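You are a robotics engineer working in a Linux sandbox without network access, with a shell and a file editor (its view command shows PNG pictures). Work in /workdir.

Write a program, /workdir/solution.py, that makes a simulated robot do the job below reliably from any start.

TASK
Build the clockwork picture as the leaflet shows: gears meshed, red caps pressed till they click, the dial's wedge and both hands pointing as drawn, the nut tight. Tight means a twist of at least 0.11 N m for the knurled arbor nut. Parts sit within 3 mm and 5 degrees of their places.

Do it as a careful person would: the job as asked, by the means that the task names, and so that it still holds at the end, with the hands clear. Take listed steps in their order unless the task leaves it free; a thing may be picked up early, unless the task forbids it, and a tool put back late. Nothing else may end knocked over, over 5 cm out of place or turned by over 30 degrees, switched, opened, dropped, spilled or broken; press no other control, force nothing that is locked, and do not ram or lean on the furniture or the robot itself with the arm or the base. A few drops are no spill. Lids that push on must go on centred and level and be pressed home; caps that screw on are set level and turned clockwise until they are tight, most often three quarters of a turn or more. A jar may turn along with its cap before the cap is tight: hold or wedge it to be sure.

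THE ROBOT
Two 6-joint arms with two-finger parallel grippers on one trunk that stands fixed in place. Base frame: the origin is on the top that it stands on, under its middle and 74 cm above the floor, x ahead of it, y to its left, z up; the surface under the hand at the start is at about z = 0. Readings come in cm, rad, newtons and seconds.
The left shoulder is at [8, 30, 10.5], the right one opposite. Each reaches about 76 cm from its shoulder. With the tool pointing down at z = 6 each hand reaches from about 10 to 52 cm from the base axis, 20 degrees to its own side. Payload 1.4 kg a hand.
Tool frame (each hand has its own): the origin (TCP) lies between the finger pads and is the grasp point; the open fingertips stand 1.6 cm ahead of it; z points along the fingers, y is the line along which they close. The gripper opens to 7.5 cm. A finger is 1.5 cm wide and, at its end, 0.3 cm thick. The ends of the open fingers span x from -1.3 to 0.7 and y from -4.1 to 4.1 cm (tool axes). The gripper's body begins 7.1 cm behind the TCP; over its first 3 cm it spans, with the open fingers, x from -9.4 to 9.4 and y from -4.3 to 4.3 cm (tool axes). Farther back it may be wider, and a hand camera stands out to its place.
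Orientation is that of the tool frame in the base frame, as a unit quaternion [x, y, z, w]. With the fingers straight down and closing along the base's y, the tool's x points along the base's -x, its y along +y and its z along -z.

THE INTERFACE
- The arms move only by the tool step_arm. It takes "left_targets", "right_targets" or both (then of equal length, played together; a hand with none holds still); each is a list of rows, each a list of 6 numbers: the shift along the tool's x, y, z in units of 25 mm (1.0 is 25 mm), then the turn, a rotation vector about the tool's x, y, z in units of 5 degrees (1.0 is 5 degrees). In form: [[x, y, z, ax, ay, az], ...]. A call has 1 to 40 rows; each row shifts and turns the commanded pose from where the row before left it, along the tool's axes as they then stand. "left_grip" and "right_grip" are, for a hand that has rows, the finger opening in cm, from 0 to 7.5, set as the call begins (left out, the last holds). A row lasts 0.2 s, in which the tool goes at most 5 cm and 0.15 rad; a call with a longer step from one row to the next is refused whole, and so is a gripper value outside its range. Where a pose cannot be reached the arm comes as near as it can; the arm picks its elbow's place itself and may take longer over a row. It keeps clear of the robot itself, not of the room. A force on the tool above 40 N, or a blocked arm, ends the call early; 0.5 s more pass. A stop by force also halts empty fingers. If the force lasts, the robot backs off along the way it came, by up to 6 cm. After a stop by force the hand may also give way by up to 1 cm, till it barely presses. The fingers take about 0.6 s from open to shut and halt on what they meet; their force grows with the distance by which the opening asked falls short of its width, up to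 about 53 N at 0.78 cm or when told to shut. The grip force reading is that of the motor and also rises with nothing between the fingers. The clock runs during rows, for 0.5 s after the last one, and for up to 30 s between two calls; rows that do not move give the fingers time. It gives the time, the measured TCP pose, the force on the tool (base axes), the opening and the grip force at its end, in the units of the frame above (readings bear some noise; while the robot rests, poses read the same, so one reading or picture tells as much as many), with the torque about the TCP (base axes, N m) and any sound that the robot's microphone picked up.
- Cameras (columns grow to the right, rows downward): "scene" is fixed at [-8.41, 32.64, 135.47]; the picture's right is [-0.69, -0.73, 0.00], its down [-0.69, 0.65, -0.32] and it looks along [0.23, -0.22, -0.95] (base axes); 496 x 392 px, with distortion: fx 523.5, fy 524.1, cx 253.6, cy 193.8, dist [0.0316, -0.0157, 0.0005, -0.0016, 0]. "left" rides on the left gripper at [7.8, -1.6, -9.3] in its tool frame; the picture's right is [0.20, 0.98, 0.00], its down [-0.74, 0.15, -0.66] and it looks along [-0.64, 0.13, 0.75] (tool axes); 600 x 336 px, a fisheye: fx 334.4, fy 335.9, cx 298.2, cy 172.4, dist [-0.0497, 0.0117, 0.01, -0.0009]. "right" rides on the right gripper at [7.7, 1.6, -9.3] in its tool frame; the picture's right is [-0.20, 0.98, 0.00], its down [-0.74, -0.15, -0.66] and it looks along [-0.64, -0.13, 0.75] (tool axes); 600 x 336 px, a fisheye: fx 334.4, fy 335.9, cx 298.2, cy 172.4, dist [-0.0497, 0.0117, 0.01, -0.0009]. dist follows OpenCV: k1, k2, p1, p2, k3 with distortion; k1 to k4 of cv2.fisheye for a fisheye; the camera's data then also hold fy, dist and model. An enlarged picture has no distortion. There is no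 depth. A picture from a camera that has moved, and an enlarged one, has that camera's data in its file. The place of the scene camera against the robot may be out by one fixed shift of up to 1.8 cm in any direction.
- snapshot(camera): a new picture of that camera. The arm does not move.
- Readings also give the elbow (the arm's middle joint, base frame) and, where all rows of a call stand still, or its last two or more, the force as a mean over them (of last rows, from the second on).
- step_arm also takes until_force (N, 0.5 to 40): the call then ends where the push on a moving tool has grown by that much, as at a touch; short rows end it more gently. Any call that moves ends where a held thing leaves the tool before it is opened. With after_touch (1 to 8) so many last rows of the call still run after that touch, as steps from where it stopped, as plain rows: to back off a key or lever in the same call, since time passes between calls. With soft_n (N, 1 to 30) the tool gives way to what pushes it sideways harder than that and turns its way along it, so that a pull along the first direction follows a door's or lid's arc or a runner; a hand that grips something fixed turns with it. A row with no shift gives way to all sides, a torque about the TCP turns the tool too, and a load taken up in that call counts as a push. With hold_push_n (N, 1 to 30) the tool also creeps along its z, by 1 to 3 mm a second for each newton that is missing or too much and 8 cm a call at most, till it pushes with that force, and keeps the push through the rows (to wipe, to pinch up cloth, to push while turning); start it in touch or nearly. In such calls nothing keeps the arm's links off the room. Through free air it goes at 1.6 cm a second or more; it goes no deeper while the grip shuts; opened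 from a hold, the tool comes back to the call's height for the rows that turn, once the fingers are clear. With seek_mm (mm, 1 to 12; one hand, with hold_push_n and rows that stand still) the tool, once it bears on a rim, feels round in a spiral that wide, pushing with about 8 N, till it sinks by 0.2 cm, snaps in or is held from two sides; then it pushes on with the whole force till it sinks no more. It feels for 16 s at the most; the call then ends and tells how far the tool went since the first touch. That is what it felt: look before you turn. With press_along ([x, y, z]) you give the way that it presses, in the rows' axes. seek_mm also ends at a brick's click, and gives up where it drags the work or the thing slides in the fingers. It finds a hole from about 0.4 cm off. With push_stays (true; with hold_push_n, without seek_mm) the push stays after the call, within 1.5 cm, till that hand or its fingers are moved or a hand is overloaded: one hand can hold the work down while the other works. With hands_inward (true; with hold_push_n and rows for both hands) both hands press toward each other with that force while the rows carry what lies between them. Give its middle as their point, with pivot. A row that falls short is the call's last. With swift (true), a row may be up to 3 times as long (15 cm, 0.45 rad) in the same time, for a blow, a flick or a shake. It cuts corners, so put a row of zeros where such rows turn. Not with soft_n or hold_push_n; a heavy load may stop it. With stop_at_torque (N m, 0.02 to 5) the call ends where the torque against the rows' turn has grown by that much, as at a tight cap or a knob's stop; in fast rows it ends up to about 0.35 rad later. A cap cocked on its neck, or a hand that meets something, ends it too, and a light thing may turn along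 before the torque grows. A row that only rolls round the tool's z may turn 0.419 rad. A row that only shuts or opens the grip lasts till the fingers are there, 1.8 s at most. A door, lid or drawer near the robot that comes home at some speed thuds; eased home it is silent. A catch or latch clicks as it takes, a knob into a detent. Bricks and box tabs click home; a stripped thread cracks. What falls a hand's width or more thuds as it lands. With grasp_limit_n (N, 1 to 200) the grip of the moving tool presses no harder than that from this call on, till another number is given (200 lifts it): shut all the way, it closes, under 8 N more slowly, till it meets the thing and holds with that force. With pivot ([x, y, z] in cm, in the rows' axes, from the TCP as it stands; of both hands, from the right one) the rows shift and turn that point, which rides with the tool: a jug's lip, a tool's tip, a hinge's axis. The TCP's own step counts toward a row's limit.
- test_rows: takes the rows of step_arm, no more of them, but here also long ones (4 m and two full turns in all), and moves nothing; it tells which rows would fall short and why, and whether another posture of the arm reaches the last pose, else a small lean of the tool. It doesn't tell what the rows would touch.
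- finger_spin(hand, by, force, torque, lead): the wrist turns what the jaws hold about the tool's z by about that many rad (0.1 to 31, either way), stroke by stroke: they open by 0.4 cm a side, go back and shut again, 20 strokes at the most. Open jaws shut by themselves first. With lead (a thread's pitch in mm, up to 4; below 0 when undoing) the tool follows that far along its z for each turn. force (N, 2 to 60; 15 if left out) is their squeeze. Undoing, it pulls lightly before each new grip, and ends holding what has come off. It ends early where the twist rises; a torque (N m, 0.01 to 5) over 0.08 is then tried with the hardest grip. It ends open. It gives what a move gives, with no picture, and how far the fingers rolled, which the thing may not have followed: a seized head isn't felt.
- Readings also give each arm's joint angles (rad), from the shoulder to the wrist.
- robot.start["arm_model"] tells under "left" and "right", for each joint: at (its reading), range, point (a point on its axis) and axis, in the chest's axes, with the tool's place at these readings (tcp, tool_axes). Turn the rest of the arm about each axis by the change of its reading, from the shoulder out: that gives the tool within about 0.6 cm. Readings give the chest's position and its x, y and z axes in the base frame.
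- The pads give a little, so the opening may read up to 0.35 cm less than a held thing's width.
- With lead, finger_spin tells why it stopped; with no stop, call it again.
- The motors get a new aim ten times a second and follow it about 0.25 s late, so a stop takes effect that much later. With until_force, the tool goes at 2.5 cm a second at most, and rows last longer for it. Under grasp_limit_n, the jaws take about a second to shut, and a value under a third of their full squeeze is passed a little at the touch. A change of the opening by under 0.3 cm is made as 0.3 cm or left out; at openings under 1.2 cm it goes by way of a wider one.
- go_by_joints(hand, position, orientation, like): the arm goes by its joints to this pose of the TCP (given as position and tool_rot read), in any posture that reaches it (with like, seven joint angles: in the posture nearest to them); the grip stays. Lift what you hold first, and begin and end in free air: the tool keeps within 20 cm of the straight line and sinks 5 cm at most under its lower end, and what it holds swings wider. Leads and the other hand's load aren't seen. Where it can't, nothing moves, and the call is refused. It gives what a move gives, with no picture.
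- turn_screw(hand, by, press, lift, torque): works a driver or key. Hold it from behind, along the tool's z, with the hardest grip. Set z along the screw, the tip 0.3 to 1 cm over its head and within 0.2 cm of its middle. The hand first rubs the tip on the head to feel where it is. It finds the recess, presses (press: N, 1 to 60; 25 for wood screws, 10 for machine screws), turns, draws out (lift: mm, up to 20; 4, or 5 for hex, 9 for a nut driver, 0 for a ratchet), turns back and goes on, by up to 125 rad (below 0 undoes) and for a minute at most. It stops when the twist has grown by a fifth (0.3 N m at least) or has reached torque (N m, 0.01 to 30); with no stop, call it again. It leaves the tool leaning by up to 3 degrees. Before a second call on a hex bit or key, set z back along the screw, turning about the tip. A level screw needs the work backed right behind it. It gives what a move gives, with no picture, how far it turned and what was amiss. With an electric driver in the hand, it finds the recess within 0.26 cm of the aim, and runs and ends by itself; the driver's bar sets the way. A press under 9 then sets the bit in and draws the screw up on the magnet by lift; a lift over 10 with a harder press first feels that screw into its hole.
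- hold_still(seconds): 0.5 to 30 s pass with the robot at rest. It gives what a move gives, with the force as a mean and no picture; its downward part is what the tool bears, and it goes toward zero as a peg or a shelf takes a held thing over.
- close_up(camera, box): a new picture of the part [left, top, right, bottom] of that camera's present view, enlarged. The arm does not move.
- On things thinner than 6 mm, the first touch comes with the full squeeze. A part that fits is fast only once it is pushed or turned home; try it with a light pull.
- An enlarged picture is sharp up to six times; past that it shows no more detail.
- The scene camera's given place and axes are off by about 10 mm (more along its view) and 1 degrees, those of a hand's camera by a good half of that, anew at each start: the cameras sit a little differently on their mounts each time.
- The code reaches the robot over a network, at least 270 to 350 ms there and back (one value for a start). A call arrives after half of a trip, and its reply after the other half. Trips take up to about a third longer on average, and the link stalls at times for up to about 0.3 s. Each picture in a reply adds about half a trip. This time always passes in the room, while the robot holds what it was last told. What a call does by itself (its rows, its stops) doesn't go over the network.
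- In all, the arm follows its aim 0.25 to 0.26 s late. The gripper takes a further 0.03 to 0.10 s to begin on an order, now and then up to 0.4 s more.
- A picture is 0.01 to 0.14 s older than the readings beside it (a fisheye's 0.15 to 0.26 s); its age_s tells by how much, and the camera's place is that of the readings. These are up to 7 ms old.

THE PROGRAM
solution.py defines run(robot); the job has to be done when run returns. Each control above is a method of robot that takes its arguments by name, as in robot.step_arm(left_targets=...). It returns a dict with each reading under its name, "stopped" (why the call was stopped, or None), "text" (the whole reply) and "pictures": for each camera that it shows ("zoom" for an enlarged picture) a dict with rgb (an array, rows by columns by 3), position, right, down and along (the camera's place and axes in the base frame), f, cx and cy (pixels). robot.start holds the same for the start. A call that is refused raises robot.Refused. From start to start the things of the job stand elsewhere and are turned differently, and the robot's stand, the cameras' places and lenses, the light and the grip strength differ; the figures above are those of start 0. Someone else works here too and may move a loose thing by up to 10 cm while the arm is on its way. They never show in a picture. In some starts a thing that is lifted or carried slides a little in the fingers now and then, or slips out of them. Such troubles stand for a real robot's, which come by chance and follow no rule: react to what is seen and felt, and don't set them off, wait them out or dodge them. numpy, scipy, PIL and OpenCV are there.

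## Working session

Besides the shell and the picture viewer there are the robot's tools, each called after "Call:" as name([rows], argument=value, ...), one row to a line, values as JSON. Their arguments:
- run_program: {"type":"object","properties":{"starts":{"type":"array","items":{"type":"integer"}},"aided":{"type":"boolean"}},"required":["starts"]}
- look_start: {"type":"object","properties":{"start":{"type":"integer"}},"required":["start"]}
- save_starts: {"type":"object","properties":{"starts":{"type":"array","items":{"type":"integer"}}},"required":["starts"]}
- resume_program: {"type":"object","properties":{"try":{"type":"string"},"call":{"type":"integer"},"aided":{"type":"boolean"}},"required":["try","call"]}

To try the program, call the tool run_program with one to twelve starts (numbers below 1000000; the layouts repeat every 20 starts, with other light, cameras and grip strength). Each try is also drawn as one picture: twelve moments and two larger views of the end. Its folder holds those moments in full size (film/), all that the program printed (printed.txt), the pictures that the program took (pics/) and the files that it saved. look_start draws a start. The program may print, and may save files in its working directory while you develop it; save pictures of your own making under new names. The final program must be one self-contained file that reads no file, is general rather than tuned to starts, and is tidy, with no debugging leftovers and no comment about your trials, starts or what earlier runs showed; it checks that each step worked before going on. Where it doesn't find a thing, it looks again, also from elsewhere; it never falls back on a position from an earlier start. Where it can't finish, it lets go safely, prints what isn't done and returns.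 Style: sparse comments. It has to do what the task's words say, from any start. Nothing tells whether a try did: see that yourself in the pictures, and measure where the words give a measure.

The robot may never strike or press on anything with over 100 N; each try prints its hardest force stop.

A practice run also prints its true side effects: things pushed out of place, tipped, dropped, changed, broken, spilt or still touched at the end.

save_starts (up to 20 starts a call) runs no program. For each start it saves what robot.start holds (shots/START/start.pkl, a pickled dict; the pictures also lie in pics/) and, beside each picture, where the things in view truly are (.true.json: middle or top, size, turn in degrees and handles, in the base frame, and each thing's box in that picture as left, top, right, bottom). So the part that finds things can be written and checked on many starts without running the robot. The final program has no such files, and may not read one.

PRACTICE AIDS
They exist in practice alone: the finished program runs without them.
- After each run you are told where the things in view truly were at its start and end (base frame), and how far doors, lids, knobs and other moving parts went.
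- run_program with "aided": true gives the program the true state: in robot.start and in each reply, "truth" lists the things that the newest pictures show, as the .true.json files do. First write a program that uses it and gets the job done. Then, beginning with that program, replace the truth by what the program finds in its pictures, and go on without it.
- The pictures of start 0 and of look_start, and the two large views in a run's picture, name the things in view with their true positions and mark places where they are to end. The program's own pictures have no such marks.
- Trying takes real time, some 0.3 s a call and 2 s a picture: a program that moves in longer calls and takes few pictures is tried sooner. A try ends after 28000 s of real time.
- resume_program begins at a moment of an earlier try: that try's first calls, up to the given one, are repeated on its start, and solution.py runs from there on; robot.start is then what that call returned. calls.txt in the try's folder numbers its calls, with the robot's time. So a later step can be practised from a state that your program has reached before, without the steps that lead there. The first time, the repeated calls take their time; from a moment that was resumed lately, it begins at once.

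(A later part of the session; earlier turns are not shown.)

Call:
run_program(starts=[4100,4101,4103,4105,4108,4111,4112,4117], aided=true)

```text
start 4100: the program ran to its end; ended at 567 s after 343 calls; force stops 0; side effects: none; picture: runs/025_start4100/film.png
truly, at the start (base frame, cm): painted slate with axles middle [29.1, 0.2, 2.6], turned -87.0 degrees; brass gear wheel middle [40.3, 30.7, 1.2], turned 85.0 degrees; silver gear wheel middle [17.0, 32.1, 0.8], turned 179.0 degrees; copper gear wheel middle [40.1, 40.7, 1.2], turned -28.0 degrees; black gear wheel middle [24.3, 24.3, 1.4], turned -26.0 degrees; blue gear wheel middle [24.3, 37.0, 1.4], turned -90.0 degrees; clock dial middle [30.1, -18.4, 1.1], turned 172.0 degrees; black hour hand middle [28.3, -41.8, 1.1], turned 130.0 degrees; blue minute hand middle [38.7, -38.8, 1.4], turned 103.0 degrees; red axle cap middle [20.7, -32.8, 1.3], turned 103.0 degrees; red axle cap middle [17.2, -41.9, 0.7], turned 66.0 degrees; red axle cap middle [40.2, -32.0, 0.7], turned -179.0 degrees; red axle cap middle [27.9, -29.1, 1.3], turned -169.0 degrees; red axle cap middle [36.9, -26.7, 1.3], turned 95.0 degrees; knurled arbor nut middle [39.9, -18.7, 0.7], turned -147.0 degrees; gear wheel board middle [29.5, 29.5, 0.3], turned -90.0 degrees
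truly, at the end (base frame, cm): painted slate with axles middle [29.1, 0.2, 2.6], turned -87.0 degrees; brass gear wheel middle [40.3, 30.7, 1.2], turned 85.0 degrees; silver gear wheel middle [17.0, 32.1, 0.8], turned 179.0 degrees; copper gear wheel middle [40.1, 40.7, 1.2], turned -28.0 degrees; black gear wheel middle [24.3, 24.3, 1.4], turned -26.0 degrees; blue gear wheel middle [24.3, 37.0, 1.4], turned -90.0 degrees; clock dial middle [30.0, -18.4, 1.1], turned 172.0 degrees; black hour hand middle [28.2, -41.8, 1.1], turned 130.0 degrees; blue minute hand middle [38.7, -38.8, 1.3], turned 103.0 degrees; red axle cap middle [20.7, -32.8, 1.3], turned 103.0 degrees; red axle cap middle [17.2, -41.9, 0.7], turned 66.0 degrees; red axle cap middle [40.2, -32.0, 0.7], turned -179.0 degrees; red axle cap middle [27.8, -29.1, 1.3], turned -169.0 degrees; red axle cap middle [36.8, -26.7, 1.3], turned 95.0 degrees; knurled arbor nut middle [13.9, -8.7, 0.6], turned -23.0 degrees; clock parts board middle [29.4, -29.5, 0.3], turned -90.0 degrees

start 4101: the program ran to its end; ended at 123 s after 66 calls; force stops 0; side effects: none; picture: runs/025_start4101/film.png
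truly, at the start (base frame, cm): painted slate with axles middle [26.1, 14.4, 2.6], turned 170.0 degrees; brass gear wheel middle [38.0, 48.3, 1.4], turned -104.0 degrees; silver gear wheel middle [25.6, 41.7, 1.4], turned 5.0 degrees; copper gear wheel middle [25.1, 30.4, 1.4], turned -105.0 degrees; black gear wheel middle [39.5, 35.3, 1.3], turned -111.0 degrees; blue gear wheel middle [16.6, 48.2, 0.8], turned -116.0 degrees; clock dial middle [34.0, -6.7, 1.0], turned 98.0 degrees; black hour hand middle [33.4, -26.2, 1.1], turned -91.0 degrees; blue minute hand middle [28.0, -19.0, 1.1], turned 64.0 degrees; red axle cap middle [27.8, -8.6, 1.3], turned -136.0 degrees; red axle cap middle [20.4, -7.3, 1.3], turned 90.0 degrees; red axle cap middle [29.0, -27.9, 1.3], turned -68.0 degrees; red axle cap middle [18.7, -30.7, 0.7], turned 150.0 degrees; knurled arbor nut middle [38.3, -22.8, 1.2], turned 88.0 degrees; gear wheel board middle [29.5, 39.5, 0.3], turned -90.0 degrees; clock parts board middle [29.5, -19.5, 0.3], turned -90.0 degrees
truly, at the end (base frame, cm): painted slate with axles middle [26.1, 14.4, 2.6], turned 170.0 degrees; brass gear wheel middle [38.0, 48.3, 1.4], turned -104.0 degrees; silver gear wheel middle [25.6, 41.7, 1.4], turned 5.0 degrees; copper gear wheel middle [25.1, 30.4, 1.4], turned -105.0 degrees; black gear wheel middle [39.5, 35.3, 1.3], turned -111.0 degrees; clock dial middle [34.0, -6.7, 1.0], turned 98.0 degrees; black hour hand middle [33.4, -26.2, 1.1], turned -91.0 degrees; blue minute hand middle [28.1, -18.9, 1.1], turned 70.0 degrees; red axle cap middle [27.8, -8.6, 1.3], turned -136.0 degrees; red axle cap middle [18.7, -23.1, 0.7], turned 84.0 degrees; red axle cap middle [20.4, -7.3, 1.3], turned 90.0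 degrees; red axle cap middle [29.0, -27.9, 1.3], turned -68.0 degrees; red axle cap middle [18.7, -30.7, 0.7], turned 150.0 degrees; knurled arbor nut middle [21.5, -13.8, 1.8], turned 46.0 degrees; gear wheel board middle [29.5, 39.5, 0.3], turned -90.0 degrees; napkin middle [25.0, -45.3, 2.0], its own corners [[24.1, -36.5, 0.1], [22.7, -43.5, 0.6], [24.0, -55.7, 0.1], [33.1, -39.4, 0.1]], 24% lying open

start 4103: the program ran to its end; ended at 131 s after 71 calls; force stops 0; side effects: none; picture: runs/025_start4103/film.png
truly, at the start (base frame, cm): painted slate with axles middle [24.2, 14.4, 2.6], turned -88.0 degrees; brass gear wheel middle [31.0, 52.7, 1.4], turned -117.0 degrees; silver gear wheel middle [8.4, 49.7, 0.8], turned 21.0 degrees; copper gear wheel middle [21.8, 35.2, 1.4], turned -69.0 degrees; black gear wheel middle [29.5, 37.2, 1.4], turned -124.0 degrees; blue gear wheel middle [19.6, 49.5, 1.4], turned 88.0 degrees; clock dial middle [27.9, -8.2, 1.1], turned 165.0 degrees; black hour hand middle [22.1, -19.4, 1.1], turned 102.0 degrees; blue minute hand middle [28.8, -17.7, 1.1], turned 70.0 degrees; red axle cap middle [20.4, -14.5, 1.3], turned 9.0 degrees; red axle cap middle [15.6, -13.2, 1.3], turned 43.0 degrees; red axle cap middle [31.8, -28.2, 0.7], turned -176.0 degrees; red axle cap middle [22.5, -25.9, 1.3], turned -135.0 degrees; red axle cap middle [21.7, -10.0, 1.3], turned -111.0 degrees; knurled arbor nut middle [34.9, -11.2, 0.7], turned 63.0 degrees; clockwork leaflet middle [49.7, 16.3, 13.3], turned -87.0 degrees
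truly, at the end (base frame, cm): painted slate with axles middle [24.2, 14.4, 2.6], turned -88.0 degrees; brass gear wheel middle [31.0, 52.7, 1.4], turned -117.0 degrees; silver gear wheel middle [8.4, 49.7, 0.8], turned 21.0 degrees; copper gear wheel middle [21.8, 35.2, 1.4], turned -69.0 degrees; black gear wheel middle [29.5, 37.2, 1.4], turned -124.0 degrees; blue gear wheel middle [19.6, 49.5, 1.4], turned 88.0 degrees; clock dial middle [27.9, -8.2, 1.1], turned 165.0 degrees; black hour hand middle [22.1, -19.4, 1.1], turned 102.0 degrees; blue minute hand middle [28.8, -17.7, 1.1], turned 70.0 degrees; red axle cap middle [20.4, -14.5, 1.3], turned 9.0 degrees; red axle cap middle [15.6, -13.2, 1.3], turned 43.0 degrees; red axle cap middle [31.8, -28.2, 0.7], turned -176.0 degrees; red axle cap middle [22.5, -25.9, 1.3], turned -135.0 degrees; red axle cap middle [21.7, -10.0, 1.3], turned -111.0 degrees; knurled arbor nut middle [24.2, -17.2, 1.8], turned -171.0 degrees; napkin middle [20.0, -40.3, 2.0], its own corners [[19.1, -31.5, 0.1], [17.7, -38.5, 0.6], [19.0, -50.7, 0.1], [28.1, -34.4, 0.1]], 24% lying open

start 4105: the program ran to its end; ended at 155 s after 81 calls; force stops 0; side effects: none; picture: runs/025_start4105/film.png
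truly, at the start (base frame, cm): painted slate with axles middle [26.6, 0.8, 2.6], turned -173.0 degrees; brass gear wheel middle [45.5, 41.6, 1.2], turned -142.0 degrees; silver gear wheel middle [21.4, 38.2, 0.8], turned 74.0 degrees; copper gear wheel middle [31.4, 21.6, 1.3], turned 15.0 degrees; black gear wheel middle [36.1, 47.7, 1.2], turned -34.0 degrees; blue gear wheel middle [29.5, 34.0, 1.4], turned -178.0 degrees; clock dial middle [35.9, -16.1, 1.1], turned 59.0 degrees; black hour hand middle [28.7, -28.6, 1.1], turned 165.0 degrees; blue minute hand middle [39.7, -24.3, 1.1], turned 49.0 degrees; red axle cap middle [24.3, -16.1, 1.0], turned -141.0 degrees; red axle cap middle [44.8, -24.3, 0.7], turned -106.0 degrees; red axle cap middle [40.2, -35.3, 1.3], turned 55.0 degrees; red axle cap middle [45.2, -14.4, 0.7], turned -97.0 degrees; red axle cap middle [36.7, -40.8, 0.8], turned -13.0 degrees; knurled arbor nut middle [33.0, -32.9, 1.2], turned -144.0 degrees; clock parts board middle [34.5, -24.5, 0.3], turned -90.0 degrees
truly, at the end (base frame, cm): painted slate with axles middle [26.6, 0.8, 2.6], turned -173.0 degrees; brass gear wheel middle [45.5, 41.6, 1.2], turned -142.0 degrees; silver gear wheel middle [21.4, 38.2, 0.8], turned 74.0 degrees; copper gear wheel middle [31.4, 21.6, 1.3], turned 15.0 degrees; black gear wheel middle [36.1, 47.7, 1.2], turned -34.0 degrees; blue gear wheel middle [29.5, 34.0, 1.4], turned -178.0 degrees; clock dial middle [35.9, -16.1, 1.1], turned 59.0 degrees; black hour hand middle [28.7, -28.6, 1.1], turned 165.0 degrees; blue minute hand middle [39.7, -24.3, 1.1], turned 49.0 degrees; red axle cap middle [24.3, -16.1, 1.0], turned -142.0 degrees; red axle cap middle [44.8, -24.3, 0.7], turned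 -106.0 degrees; red axle cap middle [40.2, -35.3, 1.3], turned 55.0 degrees; red axle cap middle [45.2, -14.4, 0.7], turned -97.0 degrees; red axle cap middle [36.7, -40.8, 0.8], turned -13.0 degrees; knurled arbor nut middle [27.8, -22.2, 1.8], turned -6.0 degrees; gear wheel board middle [34.5, 34.5, 0.3], turned -90.0 degrees

start 4108: the program ran to its end; ended at 629 s after 369 calls; force stops 0; side effects: none; picture: runs/025_start4108/film.png
truly, at the start (base frame, cm): painted slate with axles middle [34.5, 5.0, 2.6], turned -90.0 degrees; brass gear wheel middle [43.2, 42.0, 1.4], turned 177.0 degrees; silver gear wheel middle [26.3, 35.5, 1.4], turned -19.0 degrees; copper gear wheel middle [42.7, 24.8, 1.4], turned 148.0 degrees; black gear wheel middle [23.8, 29.0, 1.1], turned -124.0 degrees; blue gear wheel middle [24.1, 43.0, 1.2], turned 121.0 degrees; clock dial middle [42.7, -24.4, 1.1], turned -58.0 degrees; black hour hand middle [27.9, -16.5, 1.1], turned 4.0 degrees; blue minute hand middle [35.5, -30.2, 1.1], turned -166.0 degrees; red axle cap middle [45.3, -11.0, 0.7], turned 158.0 degrees; red axle cap middle [36.6, -36.8, 1.3], turned 4.0 degrees; red axle cap middle [30.0, -31.6, 1.3], turned 82.0 degrees; red axle cap middle [31.7, -21.2, 1.3], turned -152.0 degrees; red axle cap middle [35.2, -16.1, 1.3], turned -68.0 degrees; knurled arbor nut middle [28.0, -38.3, 1.2], turned -117.0 degrees; clock parts board middle [33.9, -27.3, 0.3], turned -86.0 degrees
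truly, at the end (base frame, cm): painted slate with axles middle [34.5, 5.0, 2.6], turned -90.0 degrees; brass gear wheel middle [43.2, 42.0, 1.4], turned 177.0 degrees; silver gear wheel middle [26.3, 35.5, 1.4], turned -19.0 degrees; copper gear wheel middle [42.7, 24.8, 1.4], turned 148.0 degrees; black gear wheel middle [23.8, 29.0, 1.1], turned -124.0 degrees; blue gear wheel middle [24.1, 43.0, 1.2], turned 121.0 degrees; clock dial middle [42.7, -24.4, 1.1], turned -58.0 degrees; black hour hand middle [27.9, -16.6, 1.1], turned 4.0 degrees; blue minute hand middle [35.5, -30.2, 1.1], turned -166.0 degrees; red axle cap middle [45.3, -11.0, 0.7], turned 158.0 degrees; red axle cap middle [30.0, -31.6, 1.3], turned 82.0 degrees; red axle cap middle [31.7, -21.2, 1.3], turned -152.0 degrees; red axle cap middle [35.2, -16.1, 1.3], turned -68.0 degrees; knurled arbor nut middle [13.6, -8.3, 0.6], turned -71.0 degrees; gear wheel board middle [34.5, 34.5, 0.3], turned -90.0 degrees; clock parts board middle [33.9, -27.4, 0.3], turned -86.0 degrees

start 4111: the program ran to its end; ended at 136 s after 68 calls; force stops 0; side effects: none; picture: runs/025_start4111/film.png
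truly, at the start (base frame, cm): painted slate with axles middle [34.5, 5.0, 2.6], turned -90.0 degrees; brass gear wheel middle [43.2, 43.9, 1.4], turned -63.0 degrees; silver gear wheel middle [32.3, 38.2, 1.4], turned 20.0 degrees; copper gear wheel middle [27.5, 25.6, 1.4], turned 139.0 degrees; black gear wheel middle [27.5, 48.2, 1.1], turned -138.0 degrees; blue gear wheel middle [16.6, 39.9, 0.8], turned 115.0 degrees; clock dial middle [33.7, -17.2, 1.1], turned 28.0 degrees; black hour hand middle [33.4, -25.8, 1.1], turned 143.0 degrees; blue minute hand middle [24.2, -17.2, 0.9], turned -166.0 degrees; red axle cap middle [27.1, -11.0, 0.7], turned -54.0 degrees; red axle cap middle [26.6, -27.3, 1.3], turned -73.0 degrees; red axle cap middle [25.9, -29.8, 1.3], turned -131.0 degrees; red axle cap middle [38.4, -31.2, 1.3], turned -139.0 degrees; red axle cap middle [26.3, -37.2, 1.3], turned 97.0 degrees; knurled arbor nut middle [32.8, -32.4, 1.2], turned -26.0 degrees; clock parts board middle [34.8, -26.8, 0.3], turned -86.0 degrees
truly, at the end (base frame, cm): painted slate with axles middle [34.5, 5.0, 2.6], turned -90.0 degrees; brass gear wheel middle [43.2, 43.9, 1.4], turned -63.0 degrees; silver gear wheel middle [32.3, 38.2, 1.4], turned 20.0 degrees; copper gear wheel middle [27.5, 25.6, 1.4], turned 139.0 degrees; black gear wheel middle [27.5, 48.2, 1.1], turned -138.0 degrees; blue gear wheel middle [16.6, 39.9, 0.8], turned 115.0 degrees; clock dial middle [33.7, -17.2, 1.1], turned 28.0 degrees; black hour hand middle [33.4, -25.8, 1.1], turned 143.0 degrees; blue minute hand middle [24.2, -17.2, 0.9], turned -166.0 degrees; red axle cap middle [27.1, -11.0, 0.7], turned -54.0 degrees; red axle cap middle [26.6, -27.3, 1.3], turned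 -73.0 degrees; red axle cap middle [25.9, -29.8, 1.3], turned -131.0 degrees; red axle cap middle [38.4, -31.2, 1.3], turned -139.0 degrees; red axle cap middle [26.3, -37.2, 1.3], turned 97.0 degrees; knurled arbor nut middle [20.0, -12.1, 1.2], turned 35.0 degrees; gear wheel board middle [34.5, 34.5, 0.3], turned -90.0 degrees

start 4112: the program ran to its end; ended at 603 s after 365 calls; force stops 0; side effects: none; picture: runs/025_start4112/film.png
truly, at the start (base frame, cm): painted slate with axles middle [34.2, 6.2, 2.6], turned -93.0 degrees; brass gear wheel middle [44.5, 45.0, 1.4], turned 29.0 degrees; silver gear wheel middle [30.4, 34.1, 1.4], turned -89.0 degrees; copper gear wheel middle [42.8, 33.8, 1.4], turned 170.0 degrees; black gear wheel middle [31.9, 47.0, 1.4], turned -114.0 degrees; blue gear wheel middle [16.8, 40.9, 0.8], turned 166.0 degrees; clock dial middle [45.4, -19.4, 0.9], turned -157.0 degrees; black hour hand middle [37.9, -12.7, 1.1], turned -73.0 degrees; blue minute hand middle [46.0, -36.0, 0.5], turned -65.0 degrees; red axle cap middle [25.7, -37.9, 0.7], turned 97.0 degrees; red axle cap middle [34.0, -18.8, 1.3], turned 172.0 degrees; red axle cap middle [25.8, -24.3, 1.3], turned 51.0 degrees; red axle cap middle [25.7, -30.2, 1.3], turned -43.0 degrees; red axle cap middle [28.9, -10.9, 1.3], turned -162.0 degrees; knurled arbor nut middle [32.3, -25.1, 1.2], turned 32.0 degrees; gear wheel board middle [35.6, 34.7, 0.3], turned -89.0 degrees
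truly, at the end (base frame, cm): painted slate with axles middle [34.2, 6.2, 2.6], turned -93.0 degrees; brass gear wheel middle [44.5, 45.0, 1.4], turned 29.0 degrees; silver gear wheel middle [30.4, 34.1, 1.4], turned -89.0 degrees; copper gear wheel middle [42.8, 33.8, 1.4], turned 170.0 degrees; black gear wheel middle [31.9, 47.0, 1.4], turned -114.0 degrees; blue gear wheel middle [16.8, 40.9, 0.8], turned 166.0 degrees; clock dial middle [45.4, -19.4, 0.9], turned -156.0 degrees; black hour hand middle [37.8, -12.9, 1.1], turned -73.0 degrees; red axle cap middle [25.7, -37.9, 0.7], turned 97.0 degrees; red axle cap middle [33.9, -19.0, 1.3], turned 172.0 degrees; red axle cap middle [25.7, -24.5, 1.3], turned 51.0 degrees; red axle cap middle [25.7, -30.4, 1.3], turned -43.0 degrees; red axle cap middle [31.2, -8.1, 0.7], turned 52.0 degrees; knurled arbor nut middle [13.4, -8.5, 0.6], turned -92.0 degrees; gear wheel board middle [35.6, 34.7, 0.3], turned -89.0 degrees; napkin middle [30.0, -50.3, 2.0], its own corners [[29.1, -41.5, 0.1], [27.7, -48.5, 0.6], [29.0, -60.7, 0.1], [38.1, -44.4, 0.1]], 24% lying open

start 4117: the program ran to its end; ended at 217 s after 114 calls; force stops 0; side effects: none; picture: runs/025_start4117/film.png
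truly, at the start (base frame, cm): painted slate with axles middle [31.3, 9.5, 2.6], turned -87.0 degrees; brass gear wheel middle [39.4, 49.5, 1.4], turned -151.0 degrees; silver gear wheel middle [8.3, 47.5, 0.8], turned 18.0 degrees; copper gear wheel middle [37.5, 29.7, 1.4], turned 103.0 degrees; black gear wheel middle [20.9, 28.6, 1.4], turned -171.0 degrees; blue gear wheel middle [25.4, 44.1, 1.4], turned 55.0 degrees; clock dial middle [33.9, -11.3, 1.1], turned -17.0 degrees; black hour hand middle [20.0, -23.7, 1.1], turned 176.0 degrees; blue minute hand middle [18.9, -10.2, 0.8], turned 115.0 degrees; red axle cap middle [25.9, -25.5, 1.3], turned 37.0 degrees; red axle cap middle [30.9, -21.7, 1.3], turned 87.0 degrees; red axle cap middle [20.8, -31.1, 1.3], turned -152.0 degrees; red axle cap middle [36.7, -28.4, 1.3], turned -134.0 degrees; red axle cap middle [39.3, -17.5, 1.0], turned -85.0 degrees; knurled arbor nut middle [34.8, -33.3, 1.2], turned -150.0 degrees; gear wheel board middle [30.1, 39.6, 0.3], turned -91.0 degrees
truly, at the end (base frame, cm): painted slate with axles middle [31.3, 9.5, 2.6], turned -87.0 degrees; brass gear wheel middle [39.4, 49.5, 1.4], turned -151.0 degrees; copper gear wheel middle [37.5, 29.7, 1.4], turned 103.0 degrees; black gear wheel middle [20.9, 28.6, 1.4], turned -171.0 degrees; blue gear wheel middle [25.4, 44.1, 1.4], turned 55.0 degrees; clock dial middle [33.9, -11.3, 1.1], turned -17.0 degrees; black hour hand middle [20.0, -23.7, 1.1], turned 176.0 degrees; blue minute hand middle [18.9, -10.2, 0.8], turned 115.0 degrees; red axle cap middle [25.9, -25.5, 1.3], turned 37.0 degrees; red axle cap middle [30.9, -21.7, 1.3], turned 87.0 degrees; red axle cap middle [20.8, -31.1, 1.3], turned -152.0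 degrees; red axle cap middle [36.7, -28.4, 1.3], turned -134.0 degrees; red axle cap middle [39.3, -17.5, 1.0], turned -85.0 degrees; knurled arbor nut middle [25.9, -17.1, 1.8], turned -130.0 degrees; gear wheel board middle [30.1, 39.6, 0.3], turned -91.0 degrees; napkin middle [25.0, -45.3, 2.0], its own corners [[24.1, -36.5, 0.1], [22.7, -43.5, 0.6], [24.0, -55.7, 0.1], [33.1, -39.4, 0.1]], 24% lying open
```

```bash
cd /workdir && for s in 4101 4103 4111 4100; do echo == $s; awk '$1>=25 && $1<=110' runs/025_start$s/log.txt | grep -v "   step\|learn\|surprise\|sight" | cut -c1-150 | head -42; tail -3 runs/025_start$s/log.txt | cut -c1-200; done
```

```text
== 4101
33 scan cap [20.22 -22.09 1.20] 0.85 111.62 [20.26 -22.77 -0.36] 0.71
34 scan cap [20.59 -29.34 1.20] 0.88 105.89 [20.77 -30.51 -0.46] 0.46
35 scan cap [28.34 -7.59 1.20] 0.76 100.59 [28.49 -7.67 0.03] 3.20
36 scan cap [20.97 -6.84 1.20] 0.73 92.83 [20.96 -6.82 0.29] 0.56
36 wide dial [34.47 -5.09 1.20] 0.80 289.11
36 scan dial [34.45 -5.31 0.69] 0.80 289.11 [34.45 -5.40 0.24] 11.10
39 scan minute hand [29.57 -17.93 1.20] 0.75 165.23 [29.89 -18.50 0.17] 1.63
40 scan nut [39.45 -21.18 1.20] 0.81 121.09 [39.55 -21.16 1.73] 179.24
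43 scan cap [30.37 -26.84 1.20] 0.80 105.11 [30.41 -27.07 0.01] 1.77
44 scan cap [56.87 -28.72 1.20] 0.36 57.40 [55.95 -29.08 2.28] 147.95
45 scan cap [55.50 -30.34 1.20] 0.40 49.81 [54.69 -29.67 1.21] 32.73
46 scan hour hand [34.12 -24.72 1.20] 0.73 163.57 [34.00 -25.05 0.10] 0.45
50 ===== nut
50 choose nut [(211, 'r', False)]
52 look nut 0.83 124.05 [39.53 -21.48 1.19] [-0.01 -0.32 0.06] 178.45
52 choose nut [(211, 'r', False)]
54 look nut 0.83 123.43 [39.52 -21.37 1.14] [-0.01 0.11 -0.05] 178.50
55 grasp miss [-0.01 0.17 0.09] 0.57
58 unmoved 0.09 4.08 0.74 86.95 0.38 67.32
58 load nut 0.74 86.95 [-0.56 0.01 1.09] d [-0.08 0.01 0.00] [2.74 -0.13 3.02] axis [36.62 -0.18]
58 halfway 140.28 1465 90.40 [23.38 0.74 2.60 -1.38 0.69 0.13]
61 unmoved 0.01 3.50 0.67 78.64 0.37 65.55
61 load nut 0.67 78.64 [-0.57 0.01 1.10] d [-0.01 -0.00 0.01] [2.18 0.09 2.74] axis [36.69 -0.10]
61 halfway 140.18 1490 89.61 [23.38 0.74 2.61 -1.38 0.69 0.13]
65 SETBACK too many indices for array: array is 1-dimensional, but 3 were indexed Traceback (most recent call last):
65 SETBACK too many indices for array: array is 1-dimensional, but 3 were indexed Traceback (most recent call last):
65 SETBACK too many indices for array: array is 1-dimensional, but 3 were indexed Traceback (most recent call last):
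65 SETBACK too many indices for array: array is 1-dimensional, but 3 were indexed Traceback (most recent call last):
65 SETBACK too many indices for array: array is 1-dimensional, but 3 were indexed Traceback (most recent call last):
65 SETBACK too many indices for array: array is 1-dimensional, but 3 were indexed Traceback (most recent call last):
65 SETBACK too many indices for array: array is 1-dimensional, but 3 were indexed Traceback (most recent call last):
65 SETBACK too many indices for array: array is 1-dimensional, but 3 were indexed Traceback (most recent call last):
65 SETBACK too many indices for array: array is 1-dimensional, but 3 were indexed Traceback (most recent call last):
65 SETBACK too many indices for array: array is 1-dimensional, but 3 were indexed Traceback (most recent call last):
65 SETBACK too many indices for array: array is 1-dimensional, but 3 were indexed Traceback (most recent call last):
65 SETBACK too many indices for array: array is 1-dimensional, but 3 were indexed Traceback (most recent call last):
65 SETBACK too many indices for array: array is 1-dimensional, but 3 were indexed Traceback (most recent call last):
65 SETBACK too many indices for array: array is 1-dimensional, but 3 were indexed Traceback (most recent call last):
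65 SETBACK too many indices for array: array is 1-dimensional, but 3 were indexed Traceback (most recent call last):
65 SETBACK too many indices for array: array is 1-dimensional, but 3 were indexed Traceback (most recent call last):
65 SETBACK too many indices for array: array is 1-dimensional, but 3 were indexed Traceback (most recent call last):
65 SETBACK too many indices for array: array is 1-dimensional, but 3 were indexed Traceback (most recent call last):
65 FAILED nut
66    step right 14 [26.14 -36.18 13.20] F [0.35 -0.31 -0.28] 3.36   t=123
Not done: nut
== 4103
33 scan cap [22.63 -25.82 1.20] 0.89 110.46 [22.67 -26.14 0.15] 0.25
34 scan cap [20.51 -14.57 1.20] 0.81 107.48 [20.49 -14.63 0.13] 1.63
35 scan cap [21.76 -10.07 1.20] 0.76 99.06 [21.79 -10.12 0.02] 2.14
36 scan cap [15.63 -13.32 1.20] 0.82 105.97 [15.63 -13.36 0.13] 1.89
36 wide dial [27.76 -7.95 1.20] 0.81 289.88
36 scan dial [27.93 -8.16 0.76] 0.81 289.88 [27.93 -8.16 0.31] 0.55
37 scan hour hand [22.63 -18.70 1.20] 0.82 175.43 [22.91 -19.29 0.23] 1.09
38 scan minute hand [45.63 4.30 1.20] 0.31 57.42 [45.69 4.91 0.39] 15.15
39 scan nut [34.51 -10.82 1.20] 0.79 124.26 [35.10 -11.09 1.38] 169.17
42 scan cap [50.64 -26.21 1.20] 0.34 44.56 [50.93 -25.16 1.85] 73.72
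43 scan minute hand [29.39 -17.83 1.20] 0.77 180.83 [29.56 -18.16 0.14] 1.38
46 scan cap [52.91 -30.48 1.20] 0.34 68.44 [52.69 -30.39 2.26] 149.29
49 scan cap [52.53 -30.38 1.20] 0.41 49.73 [52.35 -29.75 1.13] 30.14
50 scan cap [31.41 -28.26 1.20] 0.76 97.52 [31.15 -28.61 -0.66] 0.89
52 ===== nut
52 choose nut [(212, 'l', False), (207, 'r', False)]
54 look nut 0.83 129.16 [34.91 -11.42 0.86] [-0.07 -0.33 0.07] 169.32
54 choose nut [(221, 'l', False), (208, 'r', False)]
56 look nut 0.83 123.38 [34.86 -11.44 0.87] [-0.06 -0.02 0.01] 169.09
58 grasp miss [-0.01 0.06 -0.17] 0.34
61 unmoved 0.11 3.02 0.82 89.92 0.23 36.76
61 load nut 0.82 89.92 [-0.57 0.03 1.07] d [-0.10 0.03 0.03] [2.21 1.60 1.30] axis [38.22 -0.82]
61 halfway 138.15 1299 89.81 [22.91 0.67 2.66 1.04 -0.53 0.31]
64 load nut 0.80 86.93 [-0.58 0.02 1.08] d [-0.00 -0.01 0.01] [0.47 -0.01 0.67] axis [38.22 -0.72]
64 halfway 138.15 1306 89.60 [22.91 0.67 2.67 1.04 -0.53 0.31]
68 choose nut [(240, 'l', False), (136, 'r', False)]
70 look nut 0.74 146.62 [23.83 -16.89 1.32] [-0.22 0.40 -0.70] 89.23
70 SETBACK too many indices for array: array is 1-dimensional, but 3 were indexed Traceback (most recent call last):
70 SETBACK too many indices for array: array is 1-dimensional, but 3 were indexed Traceback (most recent call last):
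70 SETBACK too many indices for array: array is 1-dimensional, but 3 were indexed Traceback (most recent call last):
70 SETBACK too many indices for array: array is 1-dimensional, but 3 were indexed Traceback (most recent call last):
70 SETBACK too many indices for array: array is 1-dimensional, but 3 were indexed Traceback (most recent call last):
70 SETBACK too many indices for array: array is 1-dimensional, but 3 were indexed Traceback (most recent call last):
70 SETBACK too many indices for array: array is 1-dimensional, but 3 were indexed Traceback (most recent call last):
70 SETBACK too many indices for array: array is 1-dimensional, but 3 were indexed Traceback (most recent call last):
70 SETBACK too many indices for array: array is 1-dimensional, but 3 were indexed Traceback (most recent call last):
70 SETBACK too many indices for array: array is 1-dimensional, but 3 were indexed Traceback (most recent call last):
70 SETBACK too many indices for array: array is 1-dimensional, but 3 were indexed Traceback (most recent call last):
70 SETBACK too many indices for array: array is 1-dimensional, but 3 were indexed Traceback (most recent call last):
70 SETBACK too many indices for array: array is 1-dimensional, but 3 were indexed Traceback (most recent call last):
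70 SETBACK too many indices for array: array is 1-dimensional, but 3 were indexed Traceback (most recent call last):
70 SETBACK too many indices for array: array is 1-dimensional, but 3 were indexed Traceback (most recent call last):
70 FAILED nut
71    step right 29 [26.43 -36.11 12.92] F [-0.53 0.44 -0.58] 3.70   t=131
Not done: nut
== 4111
33 scan cap [26.77 -10.41 1.20] 0.83 108.41 [27.06 -10.75 -0.35] 1.60
34 scan cap [26.02 -29.54 1.20] 0.85 105.00 [26.05 -29.53 0.41] 0.64
35 scan cap [26.64 -26.54 1.20] 0.86 103.39 [26.86 -27.18 0.21] 1.08
36 scan minute hand [23.77 -15.79 1.20] 0.76 159.97 [24.24 -16.07 0.20] 25.74
39 scan cap [26.36 -36.73 1.20] 0.89 118.05 [26.43 -37.15 0.26] 0.46
39 wide dial [33.49 -16.36 1.20] 0.80 284.14
39 scan dial [33.63 -16.84 0.84] 0.80 284.14 [33.63 -16.84 0.39] 0.35
42 scan cap [38.35 -30.68 1.20] 0.88 115.79 [38.37 -30.87 0.15] 1.04
43 scan hour hand [33.60 -24.80 1.20] 0.74 160.76 [33.70 -24.92 0.20] 0.97
46 scan nut [32.60 -32.01 1.20] 0.86 128.16 [32.62 -31.97 1.92] 179.36
48 ===== nut
48 choose nut [(208, 'r', False)]
50 look nut 0.86 128.82 [32.66 -32.14 1.32] [0.05 -0.17 0.00] 178.98
50 choose nut [(211, 'r', False)]
52 look nut 0.85 126.11 [32.72 -32.24 1.24] [0.07 -0.09 -0.08] 178.93
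52 choose nut [(211, 'r', False)]
54 look nut 0.85 126.94 [32.70 -32.07 1.24] [-0.02 0.17 -0.00] 178.96
55 grasp miss [-0.08 -0.02 0.05] 0.59
58 unmoved 0.05 4.15 0.75 92.80 0.39 71.14
58 load nut 0.75 92.80 [-0.43 0.02 1.12] d [-0.04 0.02 -0.03] [-2.74 -0.25 -3.11] axis [37.02 0.08]
58 halfway 139.76 1740 91.24 [23.17 0.98 2.53 1.21 -0.65 0.25]
61 unmoved 0.04 2.62 0.85 103.43 0.41 74.55
61 load nut 0.85 103.43 [-0.45 0.02 1.16] d [-0.02 -0.01 0.04] [1.72 0.03 1.98] axis [37.03 0.05]
61 halfway 139.73 1737 89.31 [23.17 0.99 2.57 1.21 -0.65 0.25]
65 choose nut [(198, 'l', False), (140, 'r', False)]
67 look nut 0.80 165.31 [19.77 -11.49 1.06] [0.13 0.53 -0.48] 90.08
67 SETBACK too many indices for array: array is 1-dimensional, but 3 were indexed Traceback (most recent call last):
67 SETBACK too many indices for array: array is 1-dimensional, but 3 were indexed Traceback (most recent call last):
67 SETBACK too many indices for array: array is 1-dimensional, but 3 were indexed Traceback (most recent call last):
67 SETBACK too many indices for array: array is 1-dimensional, but 3 were indexed Traceback (most recent call last):
67 SETBACK too many indices for array: array is 1-dimensional, but 3 were indexed Traceback (most recent call last):
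67 SETBACK too many indices for array: array is 1-dimensional, but 3 were indexed Traceback (most recent call last):
67 SETBACK too many indices for array: array is 1-dimensional, but 3 were indexed Traceback (most recent call last):
67 SETBACK too many indices for array: array is 1-dimensional, but 3 were indexed Traceback (most recent call last):
67 SETBACK too many indices for array: array is 1-dimensional, but 3 were indexed Traceback (most recent call last):
67 SETBACK too many indices for array: array is 1-dimensional, but 3 were indexed Traceback (most recent call last):
67 SETBACK too many indices for array: array is 1-dimensional, but 3 were indexed Traceback (most recent call last):
67 SETBACK too many indices for array: array is 1-dimensional, but 3 were indexed Traceback (most recent call last):
67 SETBACK too many indices for array: array is 1-dimensional, but 3 were indexed Traceback (most recent call last):
67 SETBACK too many indices for array: array is 1-dimensional, but 3 were indexed Traceback (most recent call last):
67 SETBACK too many indices for array: array is 1-dimensional, but 3 were indexed Traceback (most recent call last):
67 SETBACK too many indices for array: array is 1-dimensional, but 3 were indexed Traceback (most recent call last):
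67 FAILED nut
68    step right 32 [26.12 -36.02 12.70] F [-0.27 0.06 -0.41] 3.67   t=136
Not done: nut
== 4100
33 scan cap [18.79 -32.14 1.20] 0.89 118.03 [18.85 -32.86 0.00] 0.40
34 scan cap [26.04 -28.77 1.20] 0.88 116.17 [26.23 -29.27 0.09] 0.90
34 wide dial [25.42 -18.27 1.20] 0.23 56.87
36 wide dial [28.52 -17.19 1.20] 0.77 247.79
36 scan dial [29.02 -18.42 0.89] 0.77 247.79 [29.02 -18.43 0.44] 0.85
37 scan minute hand [51.89 -12.57 1.20] 0.27 61.23 [52.91 -12.80 -0.63] 32.39
38 scan nut [38.39 -18.82 1.20] 0.79 117.12 [38.92 -19.10 1.42] 168.66
41 scan cap [35.59 -26.90 1.20] 0.82 107.77 [35.69 -27.16 0.07] 1.37
42 scan cap [15.72 -40.77 1.20] 0.85 139.36 [15.15 -41.82 0.88] 179.33
43 scan cap [38.47 -31.52 1.20] 0.82 107.85 [38.76 -32.54 -0.41] 0.40
44 scan hour hand [26.59 -40.65 1.20] 0.76 97.90 [26.91 -41.67 0.11] 1.26
47 scan minute hand [37.81 -38.84 1.20] 0.76 179.74 [37.68 -39.28 0.13] 33.62
49 ===== nut
49 choose nut [(207, 'r', False)]
51 look nut 0.84 124.87 [38.99 -18.90 1.01] [0.19 0.20 0.18] 169.25
51 choose nut [(207, 'r', False)]
53 look nut 0.80 119.83 [38.98 -18.98 1.02] [-0.01 -0.09 0.00] 169.34
54 grasp miss [-0.10 -0.15 -0.07] 0.64
57 load nut 0.76 91.59 [-0.42 -0.01 0.95] d [-0.04 -0.01 0.01] [-0.59 0.39 1.62] axis [37.13 1.50]
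57 halfway 139.56 1729 96.05 [23.64 -0.23 2.39 -1.21 0.65 0.25]
60 unmoved 0.00 2.69 0.83 99.06 0.41 73.75
60 load nut 0.83 99.06 [-0.42 -0.01 0.95] d [0.00 0.00 -0.00] [-1.66 -0.03 -2.12] axis [37.16 1.38]
60 halfway 139.53 1739 95.54 [22.90 -0.28 2.38 -1.21 0.65 0.25]
64 choose nut [(138, 'r', False)]
66 look nut 0.69 137.02 [27.73 -34.92 1.71] [0.01 -0.29 -0.06] 90.29
66 choose nut [(146, 'r', False)]
68 look nut 0.69 137.27 [27.68 -35.11 1.69] [-0.04 -0.19 -0.02] 90.57
69 grasp miss [0.02 0.07 -0.04] 0.23
72 unmoved 0.08 7.91 0.71 113.87 0.27 28.25
72 load nut 0.71 113.87 [-0.69 0.00 1.34] d [-0.02 0.00 -0.08] [6.93 -0.18 -3.81] axis [49.75 0.14]
72 halfway 60.26 1739 10.75 [23.40 1.13 1.83 0.69 -0.39 0.47]
75 load nut 0.71 114.07 [-0.69 0.00 1.34] d [-0.00 -0.00 0.01] [-0.08 0.10 0.07] axis [49.70 0.16]
75 halfway 60.16 1781 9.70 [23.41 1.13 1.84 0.69 -0.39 0.47]
79 NOW FLIPPED
82 scan nut [19.70 16.64 1.20] 0.32 50.19 [18.15 17.14 1.07] 45.49
83 scan nut [26.41 0.81 2.50] 0.20 21.34 [26.06 0.48 3.43] 88.53
84 scan nut [17.95 -17.11 1.20] 0.22 45.95 [18.31 -15.97 2.05] 81.43
87 scan nut [37.14 -13.49 1.20] 0.19 41.88 [35.45 -14.30 2.74] 92.64
88 scan nut [34.21 -7.78 2.50] 0.31 33.97 [33.07 -8.58 2.58] 90.59
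89 scan nut [27.63 7.52 2.50] 0.21 33.39 [28.13 9.74 2.41] 88.24
90 scan nut [21.14 -13.99 1.20] 0.20 24.90 [21.50 -12.83 -0.34] 16.43
93 scan nut [15.82 -9.84 1.20] 0.74 124.36 [16.27 -9.42 1.23] 179.66
342 FAILED nut
343    step right 29 [26.29 -35.91 12.75] F [-0.79 0.46 -0.64] 3.60   t=567
Not done: nut
```

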